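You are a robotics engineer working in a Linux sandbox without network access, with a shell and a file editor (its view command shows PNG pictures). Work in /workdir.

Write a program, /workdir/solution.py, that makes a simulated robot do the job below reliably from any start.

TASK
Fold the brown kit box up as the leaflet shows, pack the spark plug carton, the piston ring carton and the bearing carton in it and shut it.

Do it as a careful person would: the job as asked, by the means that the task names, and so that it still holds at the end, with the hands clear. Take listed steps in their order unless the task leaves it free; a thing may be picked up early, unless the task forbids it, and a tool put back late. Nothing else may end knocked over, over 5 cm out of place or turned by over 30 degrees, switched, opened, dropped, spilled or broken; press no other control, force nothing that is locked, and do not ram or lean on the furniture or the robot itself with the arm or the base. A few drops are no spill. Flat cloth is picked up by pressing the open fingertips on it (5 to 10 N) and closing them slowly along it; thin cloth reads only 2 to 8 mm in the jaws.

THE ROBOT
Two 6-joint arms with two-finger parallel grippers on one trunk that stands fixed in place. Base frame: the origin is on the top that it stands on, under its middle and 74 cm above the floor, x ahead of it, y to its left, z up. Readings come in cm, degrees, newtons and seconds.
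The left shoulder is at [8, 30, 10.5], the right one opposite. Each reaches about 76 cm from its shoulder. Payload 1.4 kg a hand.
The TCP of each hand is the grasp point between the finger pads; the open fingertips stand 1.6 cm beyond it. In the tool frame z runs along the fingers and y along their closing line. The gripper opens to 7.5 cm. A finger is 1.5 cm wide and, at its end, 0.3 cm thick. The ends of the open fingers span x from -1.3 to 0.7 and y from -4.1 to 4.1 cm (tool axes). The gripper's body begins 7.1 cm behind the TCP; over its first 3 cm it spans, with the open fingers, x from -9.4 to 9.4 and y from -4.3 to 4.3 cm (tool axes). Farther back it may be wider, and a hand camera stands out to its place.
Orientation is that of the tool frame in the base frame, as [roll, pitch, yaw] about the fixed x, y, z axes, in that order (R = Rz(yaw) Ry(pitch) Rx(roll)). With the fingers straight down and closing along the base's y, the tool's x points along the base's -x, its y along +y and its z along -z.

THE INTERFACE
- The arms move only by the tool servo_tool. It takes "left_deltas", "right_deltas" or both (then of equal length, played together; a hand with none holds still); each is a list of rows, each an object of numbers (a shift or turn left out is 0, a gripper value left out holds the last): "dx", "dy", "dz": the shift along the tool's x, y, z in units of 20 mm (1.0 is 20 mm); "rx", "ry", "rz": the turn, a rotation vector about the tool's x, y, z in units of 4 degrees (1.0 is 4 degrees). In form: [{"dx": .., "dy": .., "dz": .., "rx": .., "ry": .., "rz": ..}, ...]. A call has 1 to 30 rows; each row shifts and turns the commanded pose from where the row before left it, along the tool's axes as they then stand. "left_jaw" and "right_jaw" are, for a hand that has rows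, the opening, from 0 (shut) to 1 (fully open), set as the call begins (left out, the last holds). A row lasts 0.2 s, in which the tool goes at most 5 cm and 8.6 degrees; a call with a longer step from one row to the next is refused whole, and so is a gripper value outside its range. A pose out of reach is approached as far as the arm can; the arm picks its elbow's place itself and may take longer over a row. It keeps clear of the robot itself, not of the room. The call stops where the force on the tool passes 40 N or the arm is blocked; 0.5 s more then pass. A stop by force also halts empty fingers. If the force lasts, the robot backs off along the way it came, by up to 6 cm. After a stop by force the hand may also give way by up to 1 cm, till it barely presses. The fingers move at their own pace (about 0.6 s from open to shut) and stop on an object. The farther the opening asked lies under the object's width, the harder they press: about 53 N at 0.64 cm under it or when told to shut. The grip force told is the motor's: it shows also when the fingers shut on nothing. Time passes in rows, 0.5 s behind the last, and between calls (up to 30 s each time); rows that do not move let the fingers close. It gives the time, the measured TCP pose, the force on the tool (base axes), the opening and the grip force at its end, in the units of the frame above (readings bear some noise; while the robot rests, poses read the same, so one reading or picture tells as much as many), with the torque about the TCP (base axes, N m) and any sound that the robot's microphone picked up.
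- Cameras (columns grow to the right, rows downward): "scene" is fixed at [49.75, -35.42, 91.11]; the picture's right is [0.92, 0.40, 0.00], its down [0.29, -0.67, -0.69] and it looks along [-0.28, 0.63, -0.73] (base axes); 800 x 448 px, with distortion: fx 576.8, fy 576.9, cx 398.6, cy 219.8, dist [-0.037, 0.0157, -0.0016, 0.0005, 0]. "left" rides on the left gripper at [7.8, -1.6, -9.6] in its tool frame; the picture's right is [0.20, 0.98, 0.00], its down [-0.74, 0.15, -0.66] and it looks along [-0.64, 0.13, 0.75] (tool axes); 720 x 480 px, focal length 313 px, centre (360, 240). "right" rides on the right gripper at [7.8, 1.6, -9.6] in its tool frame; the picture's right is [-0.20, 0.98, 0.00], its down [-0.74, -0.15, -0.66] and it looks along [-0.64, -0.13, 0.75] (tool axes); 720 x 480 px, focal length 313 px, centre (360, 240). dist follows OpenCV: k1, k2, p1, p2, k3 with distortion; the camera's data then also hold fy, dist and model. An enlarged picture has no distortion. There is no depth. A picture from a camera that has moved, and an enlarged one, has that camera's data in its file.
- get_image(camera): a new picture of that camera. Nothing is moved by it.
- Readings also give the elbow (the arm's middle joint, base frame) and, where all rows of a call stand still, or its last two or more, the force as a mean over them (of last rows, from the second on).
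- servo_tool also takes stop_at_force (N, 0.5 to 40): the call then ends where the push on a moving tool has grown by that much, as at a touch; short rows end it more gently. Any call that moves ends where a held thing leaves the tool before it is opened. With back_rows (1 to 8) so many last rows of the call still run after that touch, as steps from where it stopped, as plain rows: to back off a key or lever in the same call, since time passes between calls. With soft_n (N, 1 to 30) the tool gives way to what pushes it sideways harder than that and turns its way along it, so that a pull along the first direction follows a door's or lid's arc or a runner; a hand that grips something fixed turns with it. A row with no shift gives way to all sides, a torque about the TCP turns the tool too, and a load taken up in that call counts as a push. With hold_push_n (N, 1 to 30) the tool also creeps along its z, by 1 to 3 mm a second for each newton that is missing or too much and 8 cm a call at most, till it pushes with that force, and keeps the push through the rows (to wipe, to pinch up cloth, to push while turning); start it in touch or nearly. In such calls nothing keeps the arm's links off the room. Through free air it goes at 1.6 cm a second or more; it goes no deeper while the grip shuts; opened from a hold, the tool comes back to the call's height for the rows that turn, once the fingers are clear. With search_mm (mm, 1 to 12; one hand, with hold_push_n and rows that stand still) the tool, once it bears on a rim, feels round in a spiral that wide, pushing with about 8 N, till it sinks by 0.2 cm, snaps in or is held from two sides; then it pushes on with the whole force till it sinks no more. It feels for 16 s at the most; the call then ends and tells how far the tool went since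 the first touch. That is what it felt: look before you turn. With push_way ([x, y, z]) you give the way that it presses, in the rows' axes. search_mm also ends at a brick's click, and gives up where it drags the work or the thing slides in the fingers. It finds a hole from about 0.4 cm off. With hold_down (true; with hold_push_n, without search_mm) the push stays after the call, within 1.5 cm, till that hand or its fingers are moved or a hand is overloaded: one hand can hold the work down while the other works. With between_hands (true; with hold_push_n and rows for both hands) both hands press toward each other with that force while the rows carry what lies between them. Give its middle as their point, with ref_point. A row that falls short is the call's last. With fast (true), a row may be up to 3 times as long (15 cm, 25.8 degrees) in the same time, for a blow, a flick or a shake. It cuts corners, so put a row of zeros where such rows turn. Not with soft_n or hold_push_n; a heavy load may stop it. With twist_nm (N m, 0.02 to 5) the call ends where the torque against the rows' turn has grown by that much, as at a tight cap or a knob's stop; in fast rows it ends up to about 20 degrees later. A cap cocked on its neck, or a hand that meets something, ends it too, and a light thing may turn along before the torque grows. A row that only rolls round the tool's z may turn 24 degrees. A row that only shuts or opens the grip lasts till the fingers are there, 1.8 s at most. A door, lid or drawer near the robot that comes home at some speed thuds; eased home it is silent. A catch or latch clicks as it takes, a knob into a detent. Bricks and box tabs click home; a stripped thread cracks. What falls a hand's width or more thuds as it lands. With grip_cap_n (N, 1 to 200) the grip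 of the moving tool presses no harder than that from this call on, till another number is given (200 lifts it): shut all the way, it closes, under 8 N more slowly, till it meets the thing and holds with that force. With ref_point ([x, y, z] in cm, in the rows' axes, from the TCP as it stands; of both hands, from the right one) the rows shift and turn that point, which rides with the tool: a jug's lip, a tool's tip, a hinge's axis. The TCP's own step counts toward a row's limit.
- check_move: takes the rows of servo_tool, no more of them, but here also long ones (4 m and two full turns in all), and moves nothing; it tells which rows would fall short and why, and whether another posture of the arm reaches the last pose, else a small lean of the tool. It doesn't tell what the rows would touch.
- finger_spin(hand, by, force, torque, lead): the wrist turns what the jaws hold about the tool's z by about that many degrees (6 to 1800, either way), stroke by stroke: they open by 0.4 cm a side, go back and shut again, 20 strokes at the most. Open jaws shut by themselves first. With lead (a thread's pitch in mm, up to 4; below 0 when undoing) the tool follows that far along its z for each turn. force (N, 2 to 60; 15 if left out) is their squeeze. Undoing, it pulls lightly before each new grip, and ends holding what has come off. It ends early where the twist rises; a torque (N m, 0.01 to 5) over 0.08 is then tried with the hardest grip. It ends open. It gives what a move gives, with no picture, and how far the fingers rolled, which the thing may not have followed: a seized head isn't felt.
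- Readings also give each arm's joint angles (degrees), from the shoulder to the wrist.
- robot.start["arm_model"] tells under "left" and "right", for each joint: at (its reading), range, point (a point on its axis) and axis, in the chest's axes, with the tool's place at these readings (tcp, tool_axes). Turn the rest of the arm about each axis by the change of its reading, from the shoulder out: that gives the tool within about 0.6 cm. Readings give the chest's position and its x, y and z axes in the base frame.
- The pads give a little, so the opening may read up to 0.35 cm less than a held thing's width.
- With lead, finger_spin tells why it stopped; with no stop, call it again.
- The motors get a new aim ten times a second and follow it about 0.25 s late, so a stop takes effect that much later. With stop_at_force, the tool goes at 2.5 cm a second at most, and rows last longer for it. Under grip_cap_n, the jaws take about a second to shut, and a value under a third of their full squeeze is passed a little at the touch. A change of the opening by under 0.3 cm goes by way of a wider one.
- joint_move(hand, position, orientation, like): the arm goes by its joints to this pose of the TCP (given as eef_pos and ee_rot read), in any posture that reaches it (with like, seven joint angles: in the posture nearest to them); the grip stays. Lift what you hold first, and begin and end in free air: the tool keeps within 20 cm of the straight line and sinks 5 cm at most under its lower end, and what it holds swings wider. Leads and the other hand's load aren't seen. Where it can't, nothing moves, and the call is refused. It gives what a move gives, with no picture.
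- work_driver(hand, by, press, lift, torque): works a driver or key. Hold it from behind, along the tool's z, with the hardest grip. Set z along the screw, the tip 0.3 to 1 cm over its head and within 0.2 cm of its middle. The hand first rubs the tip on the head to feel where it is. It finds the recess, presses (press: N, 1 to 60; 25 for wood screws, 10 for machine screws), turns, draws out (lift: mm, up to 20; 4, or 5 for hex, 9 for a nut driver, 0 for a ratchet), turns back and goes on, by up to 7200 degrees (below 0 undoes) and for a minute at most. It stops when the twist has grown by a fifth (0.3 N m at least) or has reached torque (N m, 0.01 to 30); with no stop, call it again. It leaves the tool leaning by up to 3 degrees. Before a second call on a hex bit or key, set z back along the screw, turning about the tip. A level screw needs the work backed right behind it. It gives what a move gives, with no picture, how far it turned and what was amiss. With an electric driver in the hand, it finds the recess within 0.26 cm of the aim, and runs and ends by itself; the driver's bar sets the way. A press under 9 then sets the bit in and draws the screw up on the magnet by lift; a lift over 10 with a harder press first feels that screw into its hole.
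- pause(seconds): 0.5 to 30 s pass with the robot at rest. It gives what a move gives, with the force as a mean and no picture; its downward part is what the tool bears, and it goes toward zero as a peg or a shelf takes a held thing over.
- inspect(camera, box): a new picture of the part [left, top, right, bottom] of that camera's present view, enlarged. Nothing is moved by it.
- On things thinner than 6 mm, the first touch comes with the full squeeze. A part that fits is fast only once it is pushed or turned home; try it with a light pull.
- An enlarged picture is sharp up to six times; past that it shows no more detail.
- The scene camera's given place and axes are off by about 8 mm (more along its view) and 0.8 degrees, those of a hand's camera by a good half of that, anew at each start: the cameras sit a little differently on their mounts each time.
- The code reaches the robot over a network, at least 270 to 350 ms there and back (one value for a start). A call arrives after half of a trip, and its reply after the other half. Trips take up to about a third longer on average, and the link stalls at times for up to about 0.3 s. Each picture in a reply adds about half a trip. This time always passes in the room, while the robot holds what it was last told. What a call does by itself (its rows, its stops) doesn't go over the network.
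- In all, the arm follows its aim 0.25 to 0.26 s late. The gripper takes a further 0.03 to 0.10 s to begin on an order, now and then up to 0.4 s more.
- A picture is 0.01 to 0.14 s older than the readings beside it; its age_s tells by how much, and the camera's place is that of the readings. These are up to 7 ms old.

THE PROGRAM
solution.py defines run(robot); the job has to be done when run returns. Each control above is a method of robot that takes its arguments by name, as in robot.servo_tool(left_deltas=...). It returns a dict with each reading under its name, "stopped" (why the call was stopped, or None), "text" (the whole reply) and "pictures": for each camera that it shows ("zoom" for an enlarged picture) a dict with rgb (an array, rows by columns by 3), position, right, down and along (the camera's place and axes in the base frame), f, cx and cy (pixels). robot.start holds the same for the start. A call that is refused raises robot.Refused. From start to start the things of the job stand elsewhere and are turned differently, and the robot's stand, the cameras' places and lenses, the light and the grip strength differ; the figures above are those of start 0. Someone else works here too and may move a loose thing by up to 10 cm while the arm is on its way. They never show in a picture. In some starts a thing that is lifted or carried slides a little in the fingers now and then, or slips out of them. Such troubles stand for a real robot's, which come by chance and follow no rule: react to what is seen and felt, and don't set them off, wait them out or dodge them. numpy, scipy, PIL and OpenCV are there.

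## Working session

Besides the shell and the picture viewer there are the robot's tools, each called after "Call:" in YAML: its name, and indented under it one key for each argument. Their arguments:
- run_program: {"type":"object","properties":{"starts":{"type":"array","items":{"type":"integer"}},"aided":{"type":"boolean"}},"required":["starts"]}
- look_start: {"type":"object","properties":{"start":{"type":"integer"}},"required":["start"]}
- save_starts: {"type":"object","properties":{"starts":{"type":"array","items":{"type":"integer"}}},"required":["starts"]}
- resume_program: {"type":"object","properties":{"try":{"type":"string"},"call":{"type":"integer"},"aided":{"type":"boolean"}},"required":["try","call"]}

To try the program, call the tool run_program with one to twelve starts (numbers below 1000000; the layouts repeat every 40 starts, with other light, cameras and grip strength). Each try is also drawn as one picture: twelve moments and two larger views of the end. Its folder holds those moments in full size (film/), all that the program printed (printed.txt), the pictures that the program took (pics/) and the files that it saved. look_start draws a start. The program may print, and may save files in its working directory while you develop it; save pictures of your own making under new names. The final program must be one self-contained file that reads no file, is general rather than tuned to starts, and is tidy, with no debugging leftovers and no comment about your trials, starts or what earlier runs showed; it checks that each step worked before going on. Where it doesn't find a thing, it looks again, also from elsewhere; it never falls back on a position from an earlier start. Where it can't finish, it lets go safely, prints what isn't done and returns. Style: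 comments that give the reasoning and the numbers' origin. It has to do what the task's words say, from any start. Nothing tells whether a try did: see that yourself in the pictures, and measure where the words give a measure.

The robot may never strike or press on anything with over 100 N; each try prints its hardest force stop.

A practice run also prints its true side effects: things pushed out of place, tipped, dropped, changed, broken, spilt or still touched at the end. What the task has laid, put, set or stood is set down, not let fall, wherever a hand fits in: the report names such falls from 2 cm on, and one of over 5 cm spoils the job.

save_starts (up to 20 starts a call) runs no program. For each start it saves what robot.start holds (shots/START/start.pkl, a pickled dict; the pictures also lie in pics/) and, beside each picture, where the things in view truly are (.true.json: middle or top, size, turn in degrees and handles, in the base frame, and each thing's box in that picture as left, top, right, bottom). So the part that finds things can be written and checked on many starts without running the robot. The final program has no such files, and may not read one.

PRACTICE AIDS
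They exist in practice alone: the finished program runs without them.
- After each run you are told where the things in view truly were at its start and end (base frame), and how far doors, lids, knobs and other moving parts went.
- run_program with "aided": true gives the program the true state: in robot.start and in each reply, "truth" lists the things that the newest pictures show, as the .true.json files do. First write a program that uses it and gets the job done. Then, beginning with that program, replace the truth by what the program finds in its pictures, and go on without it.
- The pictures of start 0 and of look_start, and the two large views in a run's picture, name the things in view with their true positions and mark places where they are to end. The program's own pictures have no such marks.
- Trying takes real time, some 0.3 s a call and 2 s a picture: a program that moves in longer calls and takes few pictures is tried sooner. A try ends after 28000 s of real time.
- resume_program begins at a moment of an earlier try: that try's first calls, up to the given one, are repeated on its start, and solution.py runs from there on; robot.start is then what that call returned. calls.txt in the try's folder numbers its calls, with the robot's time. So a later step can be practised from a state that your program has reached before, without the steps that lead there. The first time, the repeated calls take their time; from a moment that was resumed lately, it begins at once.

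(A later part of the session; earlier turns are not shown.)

```bash
cd /workdir; cat src/a_arm.py src/b_box.py
```

```text
"""Folds the brown kit box up, packs the three cartons and shuts the lid.

Lengths are in cm, angles in degrees, forces in N. A pose is a 4 x 4 matrix.
"""
import itertools
import re
from collections import Counter, namedtuple
from contextlib import suppress
from functools import cached_property, partial

import cv2
import numpy as np
from scipy import ndimage
from scipy.spatial.transform import Rotation

# ---------------------------------------------------------------- geometry

X, Y, Z = np.eye(3)


def vec(*values):
    return np.array(values, float)


def choices(*lists):
    return list(itertools.product(*lists))


def first(values):
    return values[0]


def rot(axis, angle):
    return cv2.Rodrigues(np.radians(angle) * np.asarray(axis, float))[0]


def pose(axes=np.eye(3), place=(0, 0, 0)):
    T = np.eye(4)
    T[:3, :3], T[:3, 3] = axes, place
    return T


def planar(x, y, yaw):
    return pose(rot(Z, yaw), (x, y, 0))


def place_of(T):
    return vec(T[0, 3], T[1, 3], atan2(T[1, 0], T[0, 0]))


def misplaced(error):
    """The pose for a shift and a rotation vector."""
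    return pose(rot(error[3:], 1), error[:3])


def apply(T, points):
    return np.asarray(points, float) @ T[:3, :3].T + T[:3, 3]


def wrap(angle, period=360):
    return (angle + period / 2) % period - period / 2


def turn_vector(A, B):
    """The turn from pose A to pose B, about A's axes."""
    return Rotation.from_matrix(A[:3, :3].T @ B[:3, :3]).as_rotvec(degrees=True)


def between(A, B, share):
    return pose(A[:3, :3] @ rot(turn_vector(A, B), share), A[:3, 3] + share * (B[:3, 3] - A[:3, 3]))


def sin(angle):
    return np.sin(np.radians(angle))


def cos(angle):
    return np.cos(np.radians(angle))


def atan2(y, x):
    return np.degrees(np.arctan2(y, x))


# ---------------------------------------------------------------- the arms

HANDS = ("left", "right")
SIDE = {"left": 1, "right": -1}
OTHER = {"left": "right", "right": "left"}
TIP = 1.6  # from the TCP to the fingertips
OPEN = 7.5
# The work keeps to this side of x = 44: farther out the bench ends, or the leaflet leans back.
FAR_LIMIT = 44

# Link lengths and joint ranges as robot.start["arm_model"] gives them. Both arms
# are written with the left arm's signs; the third of the seven readings never moves.
UPPER_ARM, FOREARM, FOREARM_KINK, WRIST, HAND_Z, HAND_X = 26.4, 25.23, 13.76, 7.4, 16.6, 4.4
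JOINT_MIN = vec(-148, -88, 2, -88, 2, -118)
JOINT_MAX = vec(173, 118, 175, 88, 178, 118)
# N m per radian: the ratio of the torque readings to the joints' distance from their aim.
STIFFNESS = vec(80, 80, 80, 10, 10, 10)
# How far friction keeps each joint behind its aim in free air.
FRICTION_LAG = vec(0.2, 0.6, 0.4, 0.4, 0.4, 0.25)


def arm_root(hand):
    return vec(6, 30 * SIDE[hand], 10.5)


def joints(T, hand):
    """Joint angles for a TCP pose, or for many. Out of reach, the elbow comes out straight."""
    T = np.asarray(T)
    wrist = T[..., :3, :] @ vec(-HAND_X, 0, -HAND_Z, 1) - arm_root(hand)
    heading = atan2(wrist[..., 1], wrist[..., 0])
    # The parts of the tool's three axes that point away from the root, across that and up.
    ahead, aside, up = np.moveaxis(T[..., :3, :3], (-2, -1), (0, 1))
    out, across = cos(heading) * ahead + sin(heading) * aside, cos(heading) * aside - sin(heading) * ahead
    pitch = atan2(out[2], -up[2])
    swing = atan2(across[2], np.hypot(out[2], up[2]))
    unrolled = -cos(pitch) * out - sin(pitch) * up
    roll = atan2(unrolled[1], unrolled[0])
    far, high = np.hypot(wrist[..., 0], wrist[..., 1]) - 2 - WRIST * sin(pitch), wrist[..., 2] + WRIST * cos(pitch)
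    bend = (far ** 2 + high ** 2 - UPPER_ARM ** 2 - FOREARM ** 2) / (2 * UPPER_ARM * FOREARM)
    bend = np.degrees(np.arccos(np.clip(bend, -1, 1)))
    shoulder = atan2(far, high) - atan2(FOREARM * sin(bend), UPPER_ARM + FOREARM * cos(bend))
    elbow, side = bend + FOREARM_KINK, SIDE[hand]
    return np.stack([-side * heading, shoulder, elbow, 180 - pitch - shoulder - elbow, 90 + side * swing, side * roll], -1)


def link_frames(q, hand):
    """Frames (n, 7, 3, 4) of the root and the six links; mirror images for the right arm."""
    q = np.atleast_2d(q)[:, :, None]
    out, across = cos(q[:, 0]) * X - sin(q[:, 0]) * Y, sin(q[:, 0]) * X + cos(q[:, 0]) * Y

    def tilted(angle):
        return sin(angle) * out + cos(angle) * Z

    upper, fore, last = np.cumsum(q[:, 1:4], 1).transpose(1, 0, 2)
    root = arm_root("left") + 0 * out
    shoulder = root + 2 * out
    elbow = shoulder + UPPER_ARM * tilted(upper)
    knuckle = elbow + FOREARM * tilted(fore - FOREARM_KINK)
    wrist = knuckle + WRIST * tilted(last)
    z = sin(q[:, 4]) * tilted(last) - cos(q[:, 4]) * across
    unrolled = tilted(last + 90)
    x = cos(q[:, 5]) * unrolled - sin(q[:, 5]) * np.cross(z, unrolled)
    links = [(X + 0 * out, Z + 0 * out, root), (out, Z + 0 * out, root),
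             (tilted(upper + 90), tilted(upper), shoulder), (tilted(fore + 90), tilted(fore), elbow),
             (unrolled, tilted(last), knuckle), (unrolled, z, wrist), (x, z, wrist + HAND_Z * z + HAND_X * x)]
    frames = np.stack([np.stack([a, np.cross(c, a), c, p], 2) for a, c, p in links], 1)
    frames[:, :, 1] *= SIDE[hand]
    return frames


def tool_pose(q, hand):
    frame = link_frames(q, hand)[0, 6]
    return pose(frame[:, :3] * (1, SIDE[hand], 1), frame[:, 3])


def sag(q):
    """How far the arm's weight bends the joints beyond their readings; fitted to pictures of the flat blank."""
    lever = sin(q[1:4].sum())
    return vec(0, 0.5 * sin(q[1]), 0.3 * lever, 0.8 * lever, 0.4 * cos(q[4]), 0)


def true_pose(q, errors, hand):
    """The TCP for read joint angles, given the errors of the six joints' zeros and of the root's place."""
    return misplaced(errors[6:12]) @ tool_pose(q + errors[:6] + sag(q), hand)


def reading_for(T, errors, hand):
    q = joints(np.linalg.inv(misplaced(errors[6:12])) @ T, hand) - errors[:6]
    return q - sag(q)


def give(q, hand, force, point):
    """How far the aim must lie beyond the postures q for the soft joints to push with force at a point of the tool."""
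    point = np.c_[np.atleast_2d(point) * (1, SIDE[hand], 1), np.ones(len(q))]
    places = [np.einsum("nij,nj->ni", link_frames(q + nudge, hand)[:, 6], point) for nudge in (0, *0.01 * np.eye(6))]
    torques = np.stack([((place - places[0]) / 100 / np.radians(0.01) * force).sum(1) for place in places[1:]], 1)
    return np.degrees(torques / STIFFNESS)


# Balls (link, x, y, z, radius) that wrap both arms' feet, one arm, its hand and camera, and the pole between the arms.
BALLS = np.array(
    [(0, 0, y, -7, 6) for y in (0, -60)] + [(0, 0, y, -13, 5.5) for y in (7, -7, -53)] + [(0, 0, -60, 0, 7), (1, 1, 0, -1, 5.5)]
    + [(2, 0, 0, z, 4) for z in (0, 5, 10, 15, 20)] + [(2, 0, y, 26.4, 4) for y in (-1.5, 1.5)]
    + [(3, -3, 0, 2, 4)] + [(3, -6, 0, z, 3.2) for z in (6, 10, 14, 18)]
    + [(3, -6, y, 24.5, 3.2) for y in (-1.3, 1.3)]
    + [(4, 0, 0, 2, 3.2), (4, -4, 0, 3.5, 3), (4, -7, 0, 7.4, 3.2), (4, -4, 0, 7.4, 3.2)]
    + [(5, 0, 0, 0, 3.3), (5, 0, 0, 3, 3.2), (6, -4.4, 0, -11, 3.4)]
    + [(6, x, y, -8.6, 2.3) for x in (-7.5, -4, -0.5) for y in (-2.3, 2.3)]
    + [(6, 8.5, -2, -11, 2.6), (6, 4, -1, -12, 1.5)]
    + [(6, -2.5, y, -5.5, 2.2) for y in (-4, 4)] + [(6, 0, 0, 0, 1)]
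    + [(0, -6, -30, z - 10.5, 4.5 if z < 9 else 2.5) for z in range(0, 50, 4)], float)
BALL_LINK, BALL_RADIUS = BALLS[:, 0].astype(int), BALLS[:, 4]
BULKY = (BALL_LINK > 2) & ((BALL_LINK < 6) | (BALLS[:, 3] < -6))  # from the forearm to the fingers' roots
OWN_PAIRS = np.nonzero((BALL_LINK[:, None] >= 5) & (BALL_LINK <= 2) | (BALL_LINK[:, None] >= 2) & (BALLS[:, 2] < -20))


def ball_centres(q, hand):
    return np.einsum("nkij,kj->nki", link_frames(q, hand)[:, BALL_LINK], np.c_[BALLS[:, 1:4], np.ones(len(BALLS))])


def own_room(q, hand, only_aimed=False):
    """For each posture the least room, in cm, to the joints' stops (4 degrees count 1), to full stretch,
    to the robot itself and, if the arm really gets there, to what stands round the work."""
    q = np.atleast_2d(q)
    bend = q[:, 2] - FOREARM_KINK
    slack = UPPER_ARM + FOREARM - np.hypot(UPPER_ARM + FOREARM * cos(bend), FOREARM * sin(bend))
    room = np.minimum(np.minimum(q - JOINT_MIN, JOINT_MAX - q).min(1) / 4, slack)
    fit = room > 0
    centres, (i, j) = ball_centres(q[fit], hand), OWN_PAIRS
    own = np.linalg.norm(centres[:, i] - centres[:, j], axis=2) - BALL_RADIUS[i] - BALL_RADIUS[j]
    beyond = FAR_LIMIT + 3.5 + 0.6 * centres[..., 2] - centres[..., 0] - BALL_RADIUS
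    above = 5 * (centres[..., 2] - BALL_RADIUS + 1)[:, BULKY]  # heights are known much better than the rest
    room[fit] = np.minimum(room[fit], (own if only_aimed else np.c_[own, beyond, above]).min(1))
    return room


def arms_gap(q):
    """The gap between the two arms, less 1 cm for their corners; q gives each one posture, or one for every moment."""
    moving = BALL_LINK > 1
    left, right = (ball_centres(q[hand], hand)[:, moving] for hand in HANDS)
    radius = BALL_RADIUS[moving]
    return (np.linalg.norm(left[:, :, None] - right[:, None], axis=3) - radius[:, None] - radius).min((1, 2)) - 1


def wrist_gap(q, hand, points):
    """For each posture the gap between the wrist, with the gripper's body and the camera, and its own set of points."""
    wrist = BULKY & (BALL_LINK > 3)
    distances = np.linalg.norm(ball_centres(q, hand)[:, None, wrist] - points[:, :, None], axis=3)
    return (distances - BALL_RADIUS[wrist]).min((1, 2), initial=9)


def finger_room(T, opening, points):
    """How far the nearest point lies outside the fingers: wedges, straight toward the camera and slanted away from it."""
    x, y, z = apply(np.linalg.inv(T), points).T
    back, outside = TIP - z, abs(y) - opening / 2
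    return np.max([-back, x - 0.7, -0.7 * (x + 0.6 + 0.9 * back), -outside, outside - 0.3 - 0.25 * back], 0).min()


# ---------------------------------------------------------------- the things

# Measured on rectified pictures of the flat blank. Its frame stands under the middle of
# the floor, with y from the front wall to the lid. The creases lie in the card's mid-plane.
CARD = 0.3
HALF_WIDTH, HALF_DEPTH, WALL = 9.15, 6.9, 5.31


def both_halves(half):
    return half + [(-x, y) for x, y in reversed(half)]


def blank_panels():
    """name: (parent, middle of the crease, heading from the crease into the panel, outline)."""
    panels = {
        "floor": (None, (0, 0), 0, both_halves([(9.15, -6.9), (9.15, 6.9)])),
        "front wall": ("floor", (0, -6.9), -90, both_halves([(9.25, -12.21), (9.25, -6.9)])),
        "wall top": ("front wall", (0, -12.21), -90, both_halves([(8.85, -12.88), (8.85, -12.21)])),
        "inner wall": ("wall top", (0, -12.88), -90, both_halves([(8.55, -17.95), (8.82, -12.88)])),
        "back wall": ("floor", (0, 6.9), 90, both_halves([(9.15, 6.9), (9.15, 12.22)])),
        "lid": ("back wall", (0, 12.22), 90, both_halves([(8.68, 12.22), (8.68, 25.02)])),
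        "lid flap": ("lid", (0, 25.02), 90, both_halves([(8.2, 25.02), (7.05, 29.5)])),
    }
    wall = vec((9.15, -6.57), (14.46, -6.57), (14.46, 6.57), (9.15, 6.57))
    ear = vec((9.4, 6.57), (14.3, 6.57), (14.3, 10.55), (13.25, 12.55), (9.4, 12.55))
    wing = vec((8.7, 12.9), (10.3, 13.7), (11.7, 15.2), (13.2, 17.8), (13.2, 22.55), (8.7, 24.3))
    for side, s in (("left", -1), ("right", 1)):
        panels[f"{side} side"] = ("floor", (9.15 * s, 0), 90 - 90 * s, (wall * (s, 1))[::s])
        panels[f"{side} lid wing"] = ("lid", (8.68 * s, 20.2), 90 - 90 * s, (wing * (s, 1))[::s])
        for end, e in (("front", -1), ("back", 1)):
            panels[f"{side} {end} ear"] = (f"{side} side", (11.85 * s, 6.57 * e), 90 * e, (ear * (s, e))[::s * e])
    return panels


PANELS = blank_panels()
FOLDS = list(PANELS)[1:]
FRONT, BACK = ("front wall", "wall top", "inner wall"), ("back wall", "lid", "lid flap")
# A crease's frame: x into the unfolded panel, y along the crease, z to the inside of the box.
CREASES = {name: pose(rot(Z, heading), (*middle, CARD / 2)) for name, (_, middle, heading, _) in PANELS.items()}
WIDTHS = {name: max((outline - vec(*middle)) @ vec(cos(heading), sin(heading)))
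          for name, (_, middle, heading, outline) in PANELS.items()}


def swung_by(names):
    """For each panel, whether it moves when one of these creases is folded."""
    swung = {None: False}
    for name, (parent, *_) in PANELS.items():
        swung[name] = name in names or swung[parent]
    return np.array([swung[name] for name in PANELS])


def within(outline, points, margin=0):
    along = np.roll(outline, -1, 0) - outline
    outward = along[:, ::-1] * (1, -1) / np.linalg.norm(along, axis=1)[:, None]
    return (points @ outward.T < (outline * outward).sum(1) + margin).all(-1)


def edge_samples():
    """Points every 5 mm round each panel: the panel's number, the point, the way out and the crease there, or 0."""
    samples = []
    for number, (*_, outline) in enumerate(PANELS.values()):
        for start, end in zip(outline, np.roll(outline, -1, 0)):
            length = np.linalg.norm(end - start)
            outward = (end - start)[::-1] * (1, -1) / length
            for point in np.linspace(start, end, int(2 * length) + 1)[1:-1]:
                on_tab = point[1] < -17.9 and 3.1 < abs(point[0]) < 7
                crease = [max(number, other) for other, panel in enumerate(PANELS.values())
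                          if within(panel[3], point + 0.05 * outward)]
                if not on_tab:
                    samples.append((number, (*point, CARD / 2, 1), (*outward, 0, 0), sum(crease)))
    return map(np.array, zip(*samples))


EDGE_PANEL, EDGE_POINT, EDGE_OUTWARD, EDGE_CREASE = edge_samples()


class Box:
    """Where the box stands (x, y, heading) and how far each crease is folded."""
    colour, level, period = "brown", CARD, 360

    def __init__(self, place, angles=None):
        self.place = vec(*place)
        self.angles = {**dict.fromkeys(FOLDS, 0.0), **(angles or {})}
        self.frame = planar(*place)

    @cached_property
    def panels(self):
        """For each panel the pose that takes the points of the flat blank to where they are now."""
        panels = {"floor": self.frame}
        for name in FOLDS:
            fold = CREASES[name] @ pose(rot(-Y, self.angles[name])) @ np.linalg.inv(CREASES[name])
            panels[name] = panels[PANELS[name][0]] @ fold
        return panels

    def crease(self, name):
        return self.panels[PANELS[name][0]] @ CREASES[name]

    def at(self, place):
        return Box(place, self.angles)

    def folded(self, angles):
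        return Box(self.place, {**self.angles, **angles})

    def pieces(self, names=PANELS):
        return [apply(self.panels[name], np.insert(PANELS[name][3], 2, CARD / 2, 1)) for name in names]

    def standing(self, but=()):
        """Points along the edges that stand off the bench, but for those that move with the named creases."""
        points = self.edge_points()[(EDGE_CREASE == 0) & ~swung_by(but)[EDGE_PANEL]]
        return points[points[:, 2] > 1.5][::4]

    def edge_points(self, panel=EDGE_PANEL, points=EDGE_POINT):
        return np.einsum("nij,nj->ni", vec(*self.panels.values())[panel, :3], points)


class Block:
    """The tray or a carton; foot is the height that it lies at."""
    period = 90  # the turn after which it looks much the same

    def __init__(self, colour, size, place=(26, 0, 0), foot=0.3):
        self.colour, self.size, self.place, self.foot = colour, vec(*size), vec(*place), foot
        self.frame, self.level = planar(*place), foot + size[2] / 2

    def at(self, place):
        return Block(self.colour, self.size, place, self.foot)

    def pieces(self, count=2):
        steps = np.linspace(-0.5, 0.5, count)
        return [apply(self.frame, choices(steps, steps, (0, 1)) * self.size + self.foot * Z)]

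    def distance(self, points):
        return (abs(apply(np.linalg.inv(self.frame), points)) - self.size / 2)[..., :2].max(-1)


TRAY = Block("black", (13, 25, 1), foot=0)
CARTONS = {"spark plug carton": Block("yellow", (8.6, 2.2, 2.2)),
           "piston ring carton": Block("blue", (5.6, 5.6, 1.7)),
           "bearing carton": Block("green", (4.4, 3.4, 2))}
```

```bash
cd /workdir; cat src/c_rig.py
```

```text
# ---------------------------------------------------------------- moving


class Trouble(Exception):
    """A move that did not go as planned; the step may be tried again."""


def wrist_terms(T, hand):
    """Bearing, distance and height of the fingertips from the arm's root; the wrist's pitch, swing and roll."""
    q, tip = joints(T, hand), apply(T, TIP * Z) - arm_root(hand) * (1, 1, 0)
    return vec(-SIDE[hand] * atan2(tip[1], tip[0]), np.hypot(*tip[:2]), tip[2], 180 - q[1:4].sum(), q[4], q[5])


def from_wrist_terms(terms, hand):
    """The pose for wrist_terms. High up the wrist cannot point down, so the fingers tip outward as needed."""
    bearing, distance, height, pitch, swing, roll = terms
    for pitch in pitch + np.arange(0, 90, 2):
        frames = link_frames(vec(0, 0, 90, 90 - pitch, swing, roll), "left")[0]
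        aside = (frames[6] @ vec(0, 0, TIP, 1) - frames[5, :, 3])[1]
        heading = bearing + np.degrees(np.arcsin(np.clip(aside / distance, -1, 1)))
        axes = tool_pose(vec(heading, 0, 90, 90 - pitch, swing, roll), hand)[:3, :3]
        tip = arm_root(hand) * (1, 1, 0) + vec(distance * cos(bearing), -SIDE[hand] * distance * sin(bearing), height)
        T = pose(axes, tip - TIP * axes[:, 2])
        if joints(T, hand)[3] < JOINT_MAX[3] - 6:
            break
    return T


def parked(hand):
    return from_wrist_terms(vec(-10, 28, 15, 10, 90, 0), hand)


def row_shares(A, B, opening, step, turn):
    """The shares of the way from A to B at which its rows end. The fingertips go down to the bench
    at 2 cm a second; at 5 the bump alone can pass the 40 N that stop a move."""
    shares = np.linspace(0, 1, 41)
    start, end = (apply(T, TIP * Z)[2] - abs(T[2, 1]) * opening / 2 for T in (A, B))
    landing = -np.diff(np.clip(start + shares * (end - start), -0.7, 1.4)) / 0.4
    plain = max(np.linalg.norm((B - A)[:3, 3]) / step, np.linalg.norm(turn_vector(A, B)) / turn, 0.1)
    rows = np.cumsum([0, *np.maximum(plain * np.diff(shares), landing)])
    return np.interp(np.linspace(0, rows[-1], int(rows[-1]) + 2)[1:], rows, shares)


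def detours():
    """Bulges for a way in wrist terms, the smallest first."""
    bulges = np.random.default_rng(0).uniform((-45, -10, 0, -25, -30, -40), (20, 14, 10, 30, 30, 40), (60, 6))
    return bulges * np.linspace(0, 1, 60)[:, None] ** 0.5


class Arms:
    """Moves the hands through true poses: it allows for the arms' errors and the joints' friction."""

    def __init__(self, robot):
        self.robot, self.reply = robot, robot.start
        self.errors = {hand: np.zeros(12) for hand in HANDS}
        self.aim = {hand: self.read_joints(hand) for hand in HANDS}
        self.sent = {hand: tool_pose(self.aim[hand], hand) for hand in HANDS}
        self.lead = {hand: np.zeros(6) for hand in HANDS}
        self.shut = dict.fromkeys(HANDS, False)
        self.heard = ""
        self.safe_height = 9

    def read_joints(self, hand):
        axes = Rotation.from_euler("xyz", self.reply[hand + "_ee_rot"], degrees=True).as_matrix()
        return joints(pose(axes, self.reply[hand + "_eef_pos"]), hand)

    def posture(self, hand):
        return joints(self.pose(hand), hand)

    def pose(self, hand):
        return true_pose(self.read_joints(hand), self.errors[hand], hand)

    def aimed(self, hand):
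        return true_pose(self.aim[hand], self.errors[hand], hand)

    def opening(self, hand):
        return self.reply[hand + "_opening"]

    def height(self, hand):
        return apply(self.pose(hand), TIP * Z)[2]

    def move(self, hand, way=(), jaw=None, grip=None, step=3.0, turn=7.0, still=0):
        """Leads a hand through a list of poses, by step cm and turn degrees a row at most.
        Jaw is the opening in cm, set as the move begins."""
        way, path = [self.aimed(hand), *(way or [self.aimed(hand)])], []
        for A, B in zip(way, way[1:]):
            path += [between(A, B, share) for share in row_shares(A, B, self.opening(hand), step, turn)]
        path += path[-1:] * still
        orders = {"grip_cap_n": grip} if grip else {}
        if jaw is not None:
            # Jaws that let go open wider than what they hold, also if that is thicker than expected.
            least = self.opening(hand) + 1 if jaw and self.shut[hand] else 0
            orders[hand + "_jaw"], self.shut[hand] = float(min(max(jaw, least) / OPEN, 1)), not jaw
        while path:
            self.reply = self.robot.servo_tool(**orders, **{hand + "_deltas": [self.row(hand, T) for T in path[:30]]})
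            self.heard += self.reply["text"]
            stopped = self.reply["stopped"] or "out of reach" in self.reply["text"] and "a pose was out of reach"
            path = path[self.carry_on(stopped, OTHER[hand]) if stopped else 30:]

    def carry_on(self, stopped, resting):
        """Any stop lets both hands go slack where they are. Card that folds in the jaws can pass for a thing
        that left them; then the resting hand takes up its load again and the move goes on. Gives the rows done."""
        aim = self.aimed(resting)
        for hand in HANDS:
            self.aim[hand], self.lead[hand] = self.read_joints(hand), np.zeros(6)
            self.sent[hand] = tool_pose(self.aim[hand], hand)
        if "left the tool" not in stopped:
            raise Trouble(stopped)
        self.move(resting, [aim])
        row = re.search(r"row (\d+)", stopped)
        return int(row[1]) - 1 if row else 30

    def row(self, hand, T):
        """The next row toward T. Each joint's aim leads by its friction lag, the way it last went."""
        q = reading_for(T, self.errors[hand], hand)
        change = np.clip(2 * (q - self.aim[hand]), -FRICTION_LAG, FRICTION_LAG)
        limit = np.maximum(FRICTION_LAG, abs(self.lead[hand]) - abs(q - self.aim[hand]) / 30)
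        self.lead[hand] = np.clip(self.lead[hand] + change, -limit, limit)
        self.aim[hand], last = q, self.sent[hand]
        goal = tool_pose(q + self.lead[hand], hand)
        shift, turn = last[:3, :3].T @ (goal - last)[:3, 3], turn_vector(last, goal)
        # A row may go 5 cm and 8.6 degrees; what is over is made up in the next.
        shift, turn = shift / max(1, np.linalg.norm(shift) / 4.9), turn / max(1, np.linalg.norm(turn) / 8.5)
        self.sent[hand] = last @ pose(rot(turn, 1), shift)
        return dict(zip(("dx", "dy", "dz", "rx", "ry", "rz"), map(float, (*shift / 2, *turn / 4))))

    def settle(self, hand):
        """Friction varies, and leaves the fingers some 3 mm off. This leads each joint on by what it lacks."""
        for attempt in range(2):
            if np.linalg.norm((self.aimed(hand) - self.pose(hand))[:3, 3]) < 0.15:
                return
            miss, lead = self.aim[hand] - self.read_joints(hand), self.lead[hand]
            needed = np.sign(miss) * np.clip((lead + miss) * np.sign(miss), 0.7 * FRICTION_LAG, 1.5)
            self.lead[hand] = np.where(abs(miss) > 0.08, needed, lead)
            self.move(hand)

    def route(self, hand, goal):
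        """A way to goal, or to over it, with the fingertips at a safe height, and its room to the robot and the other arm."""
        start, end = wrist_terms(self.aimed(hand), hand), wrist_terms(goal, hand)
        other = self.posture(OTHER[hand])
        best = (-np.inf, None)
        for bulge in detours():
            count = 3 + int(max((abs(end - start) + 3 * abs(bulge)) * (2, 3, 1, 1, 1, 1))) // 18
            way = []
            for share in np.linspace(0, 1, count):
                terms = start + share * (end - start)
                terms[2] = max(terms[2], self.safe_height)
                way.append(from_wrist_terms(terms + sin(180 * share) * bulge, hand))
            q = np.array([joints(T, hand) for T in way])
            rooms = np.minimum(own_room(q, hand), arms_gap({hand: q, OTHER[hand]: other}))
            # No way can have more room than its ends.
            room = rooms.min() + max(0, 1.5 - min(rooms[[0, -1]]))
            if room > best[0] + 0.2:
                best = (room, way)
            if room > 1.4:
                break
        return best[1], best[0]

    def travel(self, hand, goal, jaw=None):
        way, room = self.route(hand, goal)
        if room < 0:
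            raise Trouble(f"the {hand} hand has no free way")
        self.move(hand, way, jaw, step=4.5, turn=8)

    def park(self, hand):
        if abs(joints(parked(hand), hand) - self.posture(hand)).max() > 5:
            self.travel(hand, parked(hand))

    def back_off(self):
        """Opens the jaws a little and draws each low hand out along its fingers, or else straight up."""
        for hand in HANDS:
            T, opening = self.pose(hand), max(3, self.opening(hand) + 1)
            for way in (Z - 4 * T[:3, 2], 5 * Z) if self.height(hand) < self.safe_height else ():
                goal = pose(place=way) @ T
                with suppress(Trouble):
                    self.move(hand, [goal], opening, step=0.8)
                    break
```

```bash
cd /workdir; cat src/e_fold.py
```

```text
# ---------------------------------------------------------------- hand movements at the box

DOWN = np.diag([-1.0, 1, -1])
Aim = namedtuple("Aim", "pose force point")
Step = namedtuple("Step", "hand aims jaw grip step still exact", defaults=(None, None, 2.0, 0, False))


class Hold:
    """A hand in a frame: fingers down, closing along its x, the camera toward one end of its y (flip),
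    tipped toward -y by tilt. A lean is toward +x."""

    def __init__(self, frame, flip, tilt=0):
        self.frame, self.flip, self.tilt = frame, flip, tilt

    def at(self, x, y, z, lean=0, finger=0, push=(0, 0, 0)):
        """Puts the point of the tips' line that lies finger cm from its middle at (x, y, z)."""
        axes = rot(Y, lean) @ rot(X, self.tilt) @ rot(Z, -90 * self.flip) @ DOWN
        # The tips are 1.2 cm wide, and a tipped hand leads with a corner.
        point = vec(-0.6 * self.flip * np.sign(self.tilt), finger * self.flip, TIP)
        return Aim(self.frame @ pose(axes, vec(x, y, z) - axes @ point), self.frame[:3, :3] @ push, point)

    def along(self, angle, radius, y=0, **rest):
        """The fingers along a panel that is folded by angle, their tips radius from its crease."""
        return self.at(radius * cos(angle), y, radius * sin(angle), 90 - angle, **rest)


def postures(aims, frames, hand):
    """Joint aims (frames, aims, 6) for aims that are given in each of these frames."""
    poses, forces, points = map(np.array, zip(*aims))
    frames = np.array(frames)
    q = joints(frames[:, None] @ poses, hand)
    loaded = forces.any(1)
    if loaded.any():
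        forces = np.einsum("fij,aj->fai", frames[:, :3, :3], forces[loaded])
        q[:, loaded] += give(q[:, loaded].reshape(-1, 6), hand, forces.reshape(-1, 3),
                             np.tile(points[loaded], (len(frames), 1))).reshape(len(frames), -1, 6)
    return q


def script_room(script, frames, card=np.zeros((0, 3))):
    """The least room that the arms have in a list of steps, for each frame it could be played in.
    A hand that pushes is checked both where it is and where it is aimed."""
    frames, room = np.array(frames), np.full(len(frames), 9.0)
    held = {hand: np.tile(joints(parked(hand), hand), (2, len(frames), 1)) for hand in HANDS}
    for hand, aims, *_ in script:
        aims = aims[:-1:3] + aims[-1:]
        for loaded in (0, 1):
            fit = room > 0
            if not aims or not fit.any():
                continue
            q = postures([aim._replace(force=aim.force * loaded) for aim in aims], frames[fit], hand)
            held[hand][loaded, fit], q = q[:, -1], q.reshape(-1, 6)
            other = held[OTHER[hand]][loaded, fit].repeat(len(aims), 0)
            gaps = np.minimum(own_room(q, hand, loaded), arms_gap({hand: q, OTHER[hand]: other}))
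            if loaded:
                # The robot takes itself for blocked when it trails its aim by 15 cm.
                places = frames[fit, None, :3] @ vec(*(aim.pose[:, 3:] for aim in aims))
                gaps = np.minimum(gaps, 15 - np.linalg.norm(link_frames(q, hand)[:, 6, :, 3] - places.reshape(-1, 3), axis=1))
            else:
                # Card gives way, and the balls are some 5 mm too large: a touch counts as just enough room.
                points = (card @ frames[fit, :3, :3].transpose(0, 2, 1) + frames[fit, None, :3, 3]).repeat(len(aims), 0)
                gaps = np.minimum(gaps, 1.8 + 1.5 * wrist_gap(q, hand, points))
            room[fit] = np.minimum(room[fit], gaps.reshape(fit.sum(), -1).min(1))
    return room


def moved(aim, by, force=None):
    return Aim(by @ aim.pose, by[:3, :3] @ aim.force if force is None else force, aim.point)


def chain(*parts):
    """Where a run of panels ends in a crease's frame; each is given by its length and its angle to the bench."""
    return sum(length * vec(cos(angle), 0, sin(angle)) for length, angle in parts)


def pinch_up(box, hand, flip, tilt, y, name):
    hold, press = Hold(box.crease(name), flip, tilt), 25
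    x = -1.5
    width = WIDTHS[name] * cos(box.angles[name]) - x - 0.2

    def pressed(opening):
        return hold.at(x, y, 0.05, 3, -opening / 2, -press * Z)._replace(point=vec(0, -0.24 * opening * flip, TIP))

    return [Step(hand, [hold.at(x, y, 3.5, 3, -OPEN / 2)], jaw=OPEN),
            Step(hand, [hold.at(x, y, 0.2, 3, -OPEN / 2), pressed(OPEN)], step=1, still=1),
            Step(hand, [pressed(width)], jaw=0, grip=15, still=6),
            Step(hand, [hold.at(x, y, 0.05, -lean, -width / 2, -press * Z) for lean in range(0, 41, 8)], step=1),
            Step(hand, [hold.at(x, y, 0.2, -30, -OPEN / 2)], jaw=OPEN, still=1),
            Step(hand, [hold.at(x, y, 4, -15, -OPEN / 2)])]


def scoop(box, hand, flip, tilt, y, name, radius=2.5):
    hold, opening, lean = Hold(CREASES[name], flip, tilt), 3.0, 36
    edge, _, high = apply(np.linalg.inv(CREASES[name]) @ box.panels[name] @ CREASES[name], WIDTHS[name] * X)
    low = 0.3 * high
    touch = edge - (high - low) * sin(lean) / cos(lean)

    def at(x, z):
        return hold.at(x, y, z, lean, opening / 2)

    return [Step(hand, [at(edge + 1, max(4, high + 1))], jaw=opening),
            Step(hand, [at(edge + 1, low)], step=1.5, exact=True),
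            Step(hand, [at(touch - 0.3, low), at(touch - 1, low + 0.8)], step=0.6),
            Step(hand, [hold.along(90 - lean, radius, y)], jaw=0, grip=35, step=0.6, still=4)]


def grip_wall(box, hand, flip, tilt, y, name):
    hold, angle = Hold(box.crease(name), flip, tilt), box.angles[name]
    return [Step(hand, [hold.along(angle, WIDTHS[name] + 2.5, y)], jaw=3.5),
            Step(hand, [hold.along(angle + 3, 2.3, y)]),
            Step(hand, [], jaw=0, grip=45, still=3)]


def crease_over(box, hand, flip, tilt, y, name, top):
    hold, angle, width = Hold(box.crease(name), flip, tilt), box.angles[name], WIDTHS[name]
    taking, rest = (scoop if angle < 45 else grip_wall)(box, hand, flip, tilt, y, name), 0.68 * top - 17
    return taking + [
        Step(hand, [hold.along(a, 2.3, y, push=vec(1, 0, min(0, 80 - a) / 12))
                    for a in np.linspace(max(54, angle), top, 10)], still=24),
        Step(hand, [hold.along(a, 2.5, y) for a in np.linspace(top, rest + 20, 5)]),
        Step(hand, [hold.along(rest + 8, 3, y)], jaw=4, still=1),
        Step(hand, [hold.along(rest + 2, width + 2.5, y)])]


def set_wall(box, hand, flip, tilt, y, name, angle):
    hold = Hold(box.crease(name), flip, tilt)
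    return grip_wall(box, hand, flip, tilt, y, name) + [
        Step(hand, [hold.along(angle, 2.3, y, push=-3 * Z)], still=2),
        Step(hand, [hold.along(angle, 2.3, y)], jaw=3.5, still=1),
        Step(hand, [hold.along(angle, 8, y)])]


def pin(hand, y, flip, heading, lean):
    """Three steps: over a point of the box's middle line, down on it with 21 N, and up again. The hand leans
    toward a heading, away from the other. Its fingers widen to one side, so their tips stand to the other."""
    hold = Hold(planar(0, y, heading), flip)
    over, touch, press = (hold.at(0, 1.6 * flip, z, lean, push=-force * Z) for z, force in ((8, 0), (0.6, 0), (0.3, 21)))
    return [Step(hand, [over], jaw=0.5, step=3), Step(hand, [touch, press], step=1.5), Step(hand, [touch, over], step=3)]


def wipe_ear(box, hand, flip, lean, name, top):
    s, e = np.sign(PANELS[name][1])
    side = box.angles[PANELS[name][0]]
    hold, radius, opening = Hold(np.eye(4), e, -42 * e), 4.2, 4.5

    def at(angle, z=0, force=0):
        x = HALF_WIDTH - radius * sin(angle) + (0.3 + 3 * cos(side)) * max(cos(angle), 0)
        z += np.interp(angle, (-5, 50, 110), (1.1, 1.9, 1.4)) + radius * cos(side) * max(sin(angle), 0)
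        return hold.at(s * x, e * (HALF_DEPTH + radius * cos(angle)), z, s * np.interp(angle, (50, 100), (8, 0)),
                       s * opening / 2, force * vec(-s * cos(angle), -e * sin(angle), 0))

    start = min(box.angles[name], 60) - 24
    *down, up = pin(OTHER[hand], 14 if e < 0 else -9.5, flip, -90 * e, lean)
    return down + [
        Step(hand, [at(start, 6.5)], jaw=opening),
        Step(hand, [at(start)], exact=True),
        Step(hand, [at(a, force=1 + a / 80) for a in np.linspace(start + 20, top, 10)], step=1.5, still=16),
        Step(hand, [at(110), at(80), at(65), at(65, 6)]), up]


def lead_front(box, hand, flip, tilt):
    """Takes the inner wall and leads the front wall up by it, to 75 degrees; it then rests at about 45."""
    hold = Hold(CREASES["front wall"], flip, tilt)
    *down, up = pin(OTHER[hand], 4, -flip, 90, 42)

    def at(wall, curl, force=0, along=2.9):
        place = chain((WALL, wall), (WIDTHS["wall top"], wall + curl / 4), (along, wall + curl))
        return hold.at(*place, 90 - wall - curl, push=force * vec(-1, 0, -0.3))

    return down + scoop(box, hand, flip, tilt, 0, "inner wall", 3.5) + [
        Step(hand, [at(*angles, 5) for angles in np.linspace((5, 50), (75, 25), 7)], still=12),
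        Step(hand, [at(56, 25, 3), at(40, 25)]),
        Step(hand, [], jaw=3.5, still=1),
        Step(hand, [at(42, 25, along=7.5)]), up]


def crease_top(box, hand, flip, tilt, y):
    """The wall top is too narrow to fold by itself, so the jaws clamp it together with the inner wall, their tips
    at its crease. They turn to 138 degrees, pressing the front wall down; the crease then rests at about 60."""
    hold, wall = Hold(CREASES["front wall"], flip, tilt), box.angles["front wall"]
    inner = sum(box.angles[name] for name in FRONT)
    start = max(wall + 8, inner - 17)

    def at(wall, angle, force=0, out=0):
        return hold.at(*chain((WALL + 0.05, wall), (out, inner)) + y * Y, 90 - angle, push=-force * Z)

    return [Step(hand, [at(wall, inner, out=7.5)], jaw=3.5),
            Step(hand, [at(wall, start, out=1), at(wall - 2, start)], step=1.5, exact=True),
            Step(hand, [], jaw=0, grip=200, still=3),
            Step(hand, [at(*each) for each in np.linspace((wall - 4, start + 12, 2), (8, 138, 8.6), 7)], still=18),
            Step(hand, [at(20, 136, 4), at(34, 132, 2), at(28, 98)]),
            Step(hand, [], jaw=3, still=1),
            Step(hand, [hold.at(3, y, 9.5, -10)])]


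def roll_front(box, hand, flip, tilt):
    hold, push = Hold(CREASES["front wall"], flip, tilt), 9
    *down, up = pin(OTHER[hand], 4.3, -flip, 90, 53)

    def at(lean, opening, radius=3.6, wall=90, push=push, weight=2):
        return hold.at(*chain((radius, wall), (0.2, wall - 90)), lean, opening / 2, chain((push, wall + 90), (weight, -90)))

    def before(x, z, lean=56):
        return hold.at(x, 0, z, lean, OPEN / 2)

    return down + [
        Step(hand, [before(9, 9, 20), before(11, 5)], jaw=OPEN),
        Step(hand, [before(8, 1.5), before(5, 0.6), before(3.4, 0.6)]),
        Step(hand, [at(56, OPEN, wall=wall, push=push * wall / 90) for wall in range(30, 91, 15)], step=1.5),
        Step(hand, [at(38, 5)], jaw=5, grip=40, step=1),
        Step(hand, [at(20, 3.4)], jaw=3.4, step=1),
        Step(hand, [at(5, 3.4, 3.1, weight=3), at(0, 3.4, 1, weight=6)], step=1),
        Step(hand, [at(0, 1, 1, push=push / 2, weight=0)], jaw=0, grip=200, step=1, still=3),
        Step(hand, [hold.at(-0.3, 0, 2.6)], jaw=3, still=2),
        Step(hand, [hold.at(-0.3, 0, 8.5)]), up]


LID = WIDTHS["lid"]
RAISED = {"back wall": 90, "lid": 58}


def behind_lid(flip, tilt, wall, lid, along=9.5, off=0.3, force=2, inward=0):
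    angle = wall + lid
    return Hold(CREASES["back wall"], flip, tilt).at(
        *chain((WALL, wall), (along, angle), (off, angle - 90)), np.clip(195 - angle, 42, 62),
        push=chain((force, angle + 90), (inward, 180)))


def before_flap(y, z, force=0):
    return Hold(np.eye(4), -1, 45).at(0, y - 0.95, z - 0.74, push=force * Y)


def flap_edge(box):
    return apply(box.panels["lid flap"], (0, 29.5, 0))[1:]


def raise_lid(box, hand, flip, tilt, front_flip, front_tilt):
    hold, other, at = Hold(CREASES["back wall"], flip, tilt), OTHER[hand], partial(behind_lid, flip, tilt)
    wall, lid, flap = (box.angles[name] for name in ("back wall", "lid", "lid flap"))

    def on_front(y, z, push=(0, 0, 0)):
        return Hold(pose(rot(Z, 90)), front_flip, front_tilt).at(y, 0, z, -60, push=push)

    def under_flap(wall, force=0):
        bend = wall * 13 / 12
        return hold.at(*chain((WALL, wall), (LID, bend), (1.4, bend + flap), (0.3, bend + flap - 90)),
                       min(62, 48 + wall / 2), push=chain((force, wall + 90), (-2.5 * force, wall)))

    steps = []
    if wall + lid < 125:
        steps += [Step(other, [on_front(-5.2, 9)], jaw=0),
                  Step(other, [on_front(-5.2, 6), on_front(-5.2, 5.7, (2, 0, -14))], step=1.5, still=1)]
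    release = [Step(other, [on_front(-5.2, 6.2), on_front(-11, 7.5)])] if steps else []
    if wall < 15:
        steps += [Step(hand, [hold.at(23, 0, 7, 48), moved(under_flap(wall), planar(0, 2.5, 0))], jaw=0),
                  Step(hand, [under_flap(wall)] + [under_flap(angle, 1.4) for angle in np.linspace(wall, 80, 8)], still=8),
                  Step(hand, [under_flap(45, 0.7), under_flap(24, 0.3), at(18, 0, 15.5, 0, 0)])]
        wall = 15
    start, (y, z) = at(wall, lid, 11, 2.8, 0), flap_edge(box.folded(RAISED))
    return steps + [
        Step(hand, [moved(start, planar(0, 5, 0)), start], jaw=0),
        Step(hand, [at(*each) for each in np.linspace((wall, lid, 11), (90, min(lid + 9, 60), 9.5), 5)]
             + [at(91, angle) for angle in (20, 32, 42) if angle > lid + 9]),
        *release,
        Step(hand, [at(90, 60)], step=1, still=1),
        Step(other, [before_flap(y - 4, z - 1)], jaw=4)]


def tuck_flap(box, hand):
    y, z = flap_edge(box) - (0, 1)
    return [Step(hand, [before_flap(y - 4, z), before_flap(y - 1.2, z)], exact=True),
            Step(hand, [before_flap(y, z), before_flap(y / 2 - 2.4, z / 4 + 5.25, 2.5), before_flap(-4.6, 7, 4)], step=1)]


def press_home(hand, flip, tilt):
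    at = partial(behind_lid, flip, tilt)
    return [Step(hand, [at(85, 80, force=7, inward=2)], step=1),
            Step(OTHER[hand], [before_flap(-9, 7.5)]),
            Step(hand, [at(90, 92, force=8)], step=1, still=14),
            Step(hand, [at(90, 90, off=1, force=0), at(90, 90, off=8, force=0)])]


def shut_lid(box, hand, flip, tilt, *front):
    return raise_lid(box, hand, flip, tilt, *front) + tuck_flap(box.folded(RAISED), OTHER[hand]) + press_home(hand, flip, tilt)


def slide(gripping, frames):
    """Takes hold of a thing in three steps and slides it through these frames, against 1 to 2 N of friction."""
    over, onto, grip = gripping
    hand, held = onto.hand, onto.aims[-1]
    ways = headings(np.array(frames)[:, :3] @ held.pose[:, 3])
    return [step._replace(aims=[moved(aim, frames[0]) for aim in step.aims]) for step in gripping] + [
        Step(hand, [moved(held, frame, 1.5 * way) for frame, way in zip(frames, ways)], step=2.5, still=1),
        Step(hand, [moved(held, frames[-1], 0 * Z)], jaw=3, still=1),
        Step(hand, [moved(over.aims[0], frames[-1])])]


def slide_box(box, hand, flip, tilt, name, frames):
    return slide(grip_wall(box, hand, flip, tilt, 0, name), frames)


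def slide_tray(hand, flip, tilt, spot, frames):
    """The rim stands only 6 mm over the tray's floor, so the inner fingertip rests on that as the jaws shut."""
    hold = Hold(planar(*spot), flip, tilt)
    return slide([Step(hand, [hold.at(0, 0, 4)], jaw=3.2),
                  Step(hand, [hold.at(0, 0, 0.35, push=-4 * Z)], step=1.2),
                  Step(hand, [], jaw=0, grip=200, still=3)], frames)


def headings(points):
    ways = np.gradient(points, axis=0)
    return ways / np.hypot(np.linalg.norm(ways, axis=1), 0.3)[:, None]


def drag(hand, flip, tilt, spot, frames):
    """Slides the flat blank through these frames under the open fingertips. They hold on it with a friction of
    about 1, and it on the bench with about 0.5. They stand abreast, so that the pull lifts neither."""
    press, ways = 14, headings(frames[:, :3] @ vec(*spot, 0, 1))
    x, y, _ = np.einsum("fij,fi->j", frames[:, :3, :3], ways)
    hold = Hold(planar(*spot, atan2(y, x) + 90), flip, tilt)
    over, touch, down = (hold.at(0, 0, z, push=-force * Z) for z, force in ((4, 0), (CARD, 0), (CARD, press)))
    return [Step(hand, [moved(over, frames[0])], jaw=OPEN),
            Step(hand, [moved(aim, frames[0]) for aim in (touch, down)]),
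            Step(hand, [moved(down, frame, press * (0.5 * way - Z)) for frame, way in zip(frames, ways)], step=2.5, still=2),
            Step(hand, [moved(aim, frames[-1]) for aim in (touch, over)])]


def shove(hand, flip, frames):
    """Pushes the shut box along by its front wall; two fingertips wide apart keep it from turning."""
    hold = Hold(np.eye(4), flip, 35 - 10 * flip)
    aims = [hold.at(0, -11, 8), hold.at(0, -11, 2), hold.at(0, -8.1, 2)]
    return [Step(hand, [moved(aim, frames[0]) for aim in aims], jaw=OPEN),
            Step(hand, [moved(aims[2], frame) for frame in frames] + [moved(aim, frames[-1]) for aim in aims[::-1]], step=1.5)]


def take(hand, hold, opening):
    """The fingertips go to 3 mm over the tray's floor."""
    return [Step(hand, [hold.at(0, 0, 6.5)], jaw=OPEN, exact=True),
            Step(hand, [hold.at(0, 0, 3.2)], jaw=opening, exact=True),
            Step(hand, [hold.at(0, 0, 0.7)], step=1.2, exact=True),
            Step(hand, [], jaw=0, grip=25, still=5),
            Step(hand, [hold.at(0, 0, 7.5)], step=1.5)]


def lay(hand, hold, opening):
    """The carton is eased down till the soft arm leans on it a little; only then do the jaws open."""
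    return [Step(hand, [hold.at(0, 0, 7.5), hold.at(0, 0, 3.4)], exact=True),
            Step(hand, [hold.at(0, 0, 0.35)], step=0.8, still=1),
            Step(hand, [], jaw=opening, still=2),
            Step(hand, [hold.at(0, 0, 7.5)], step=1.5)]
```

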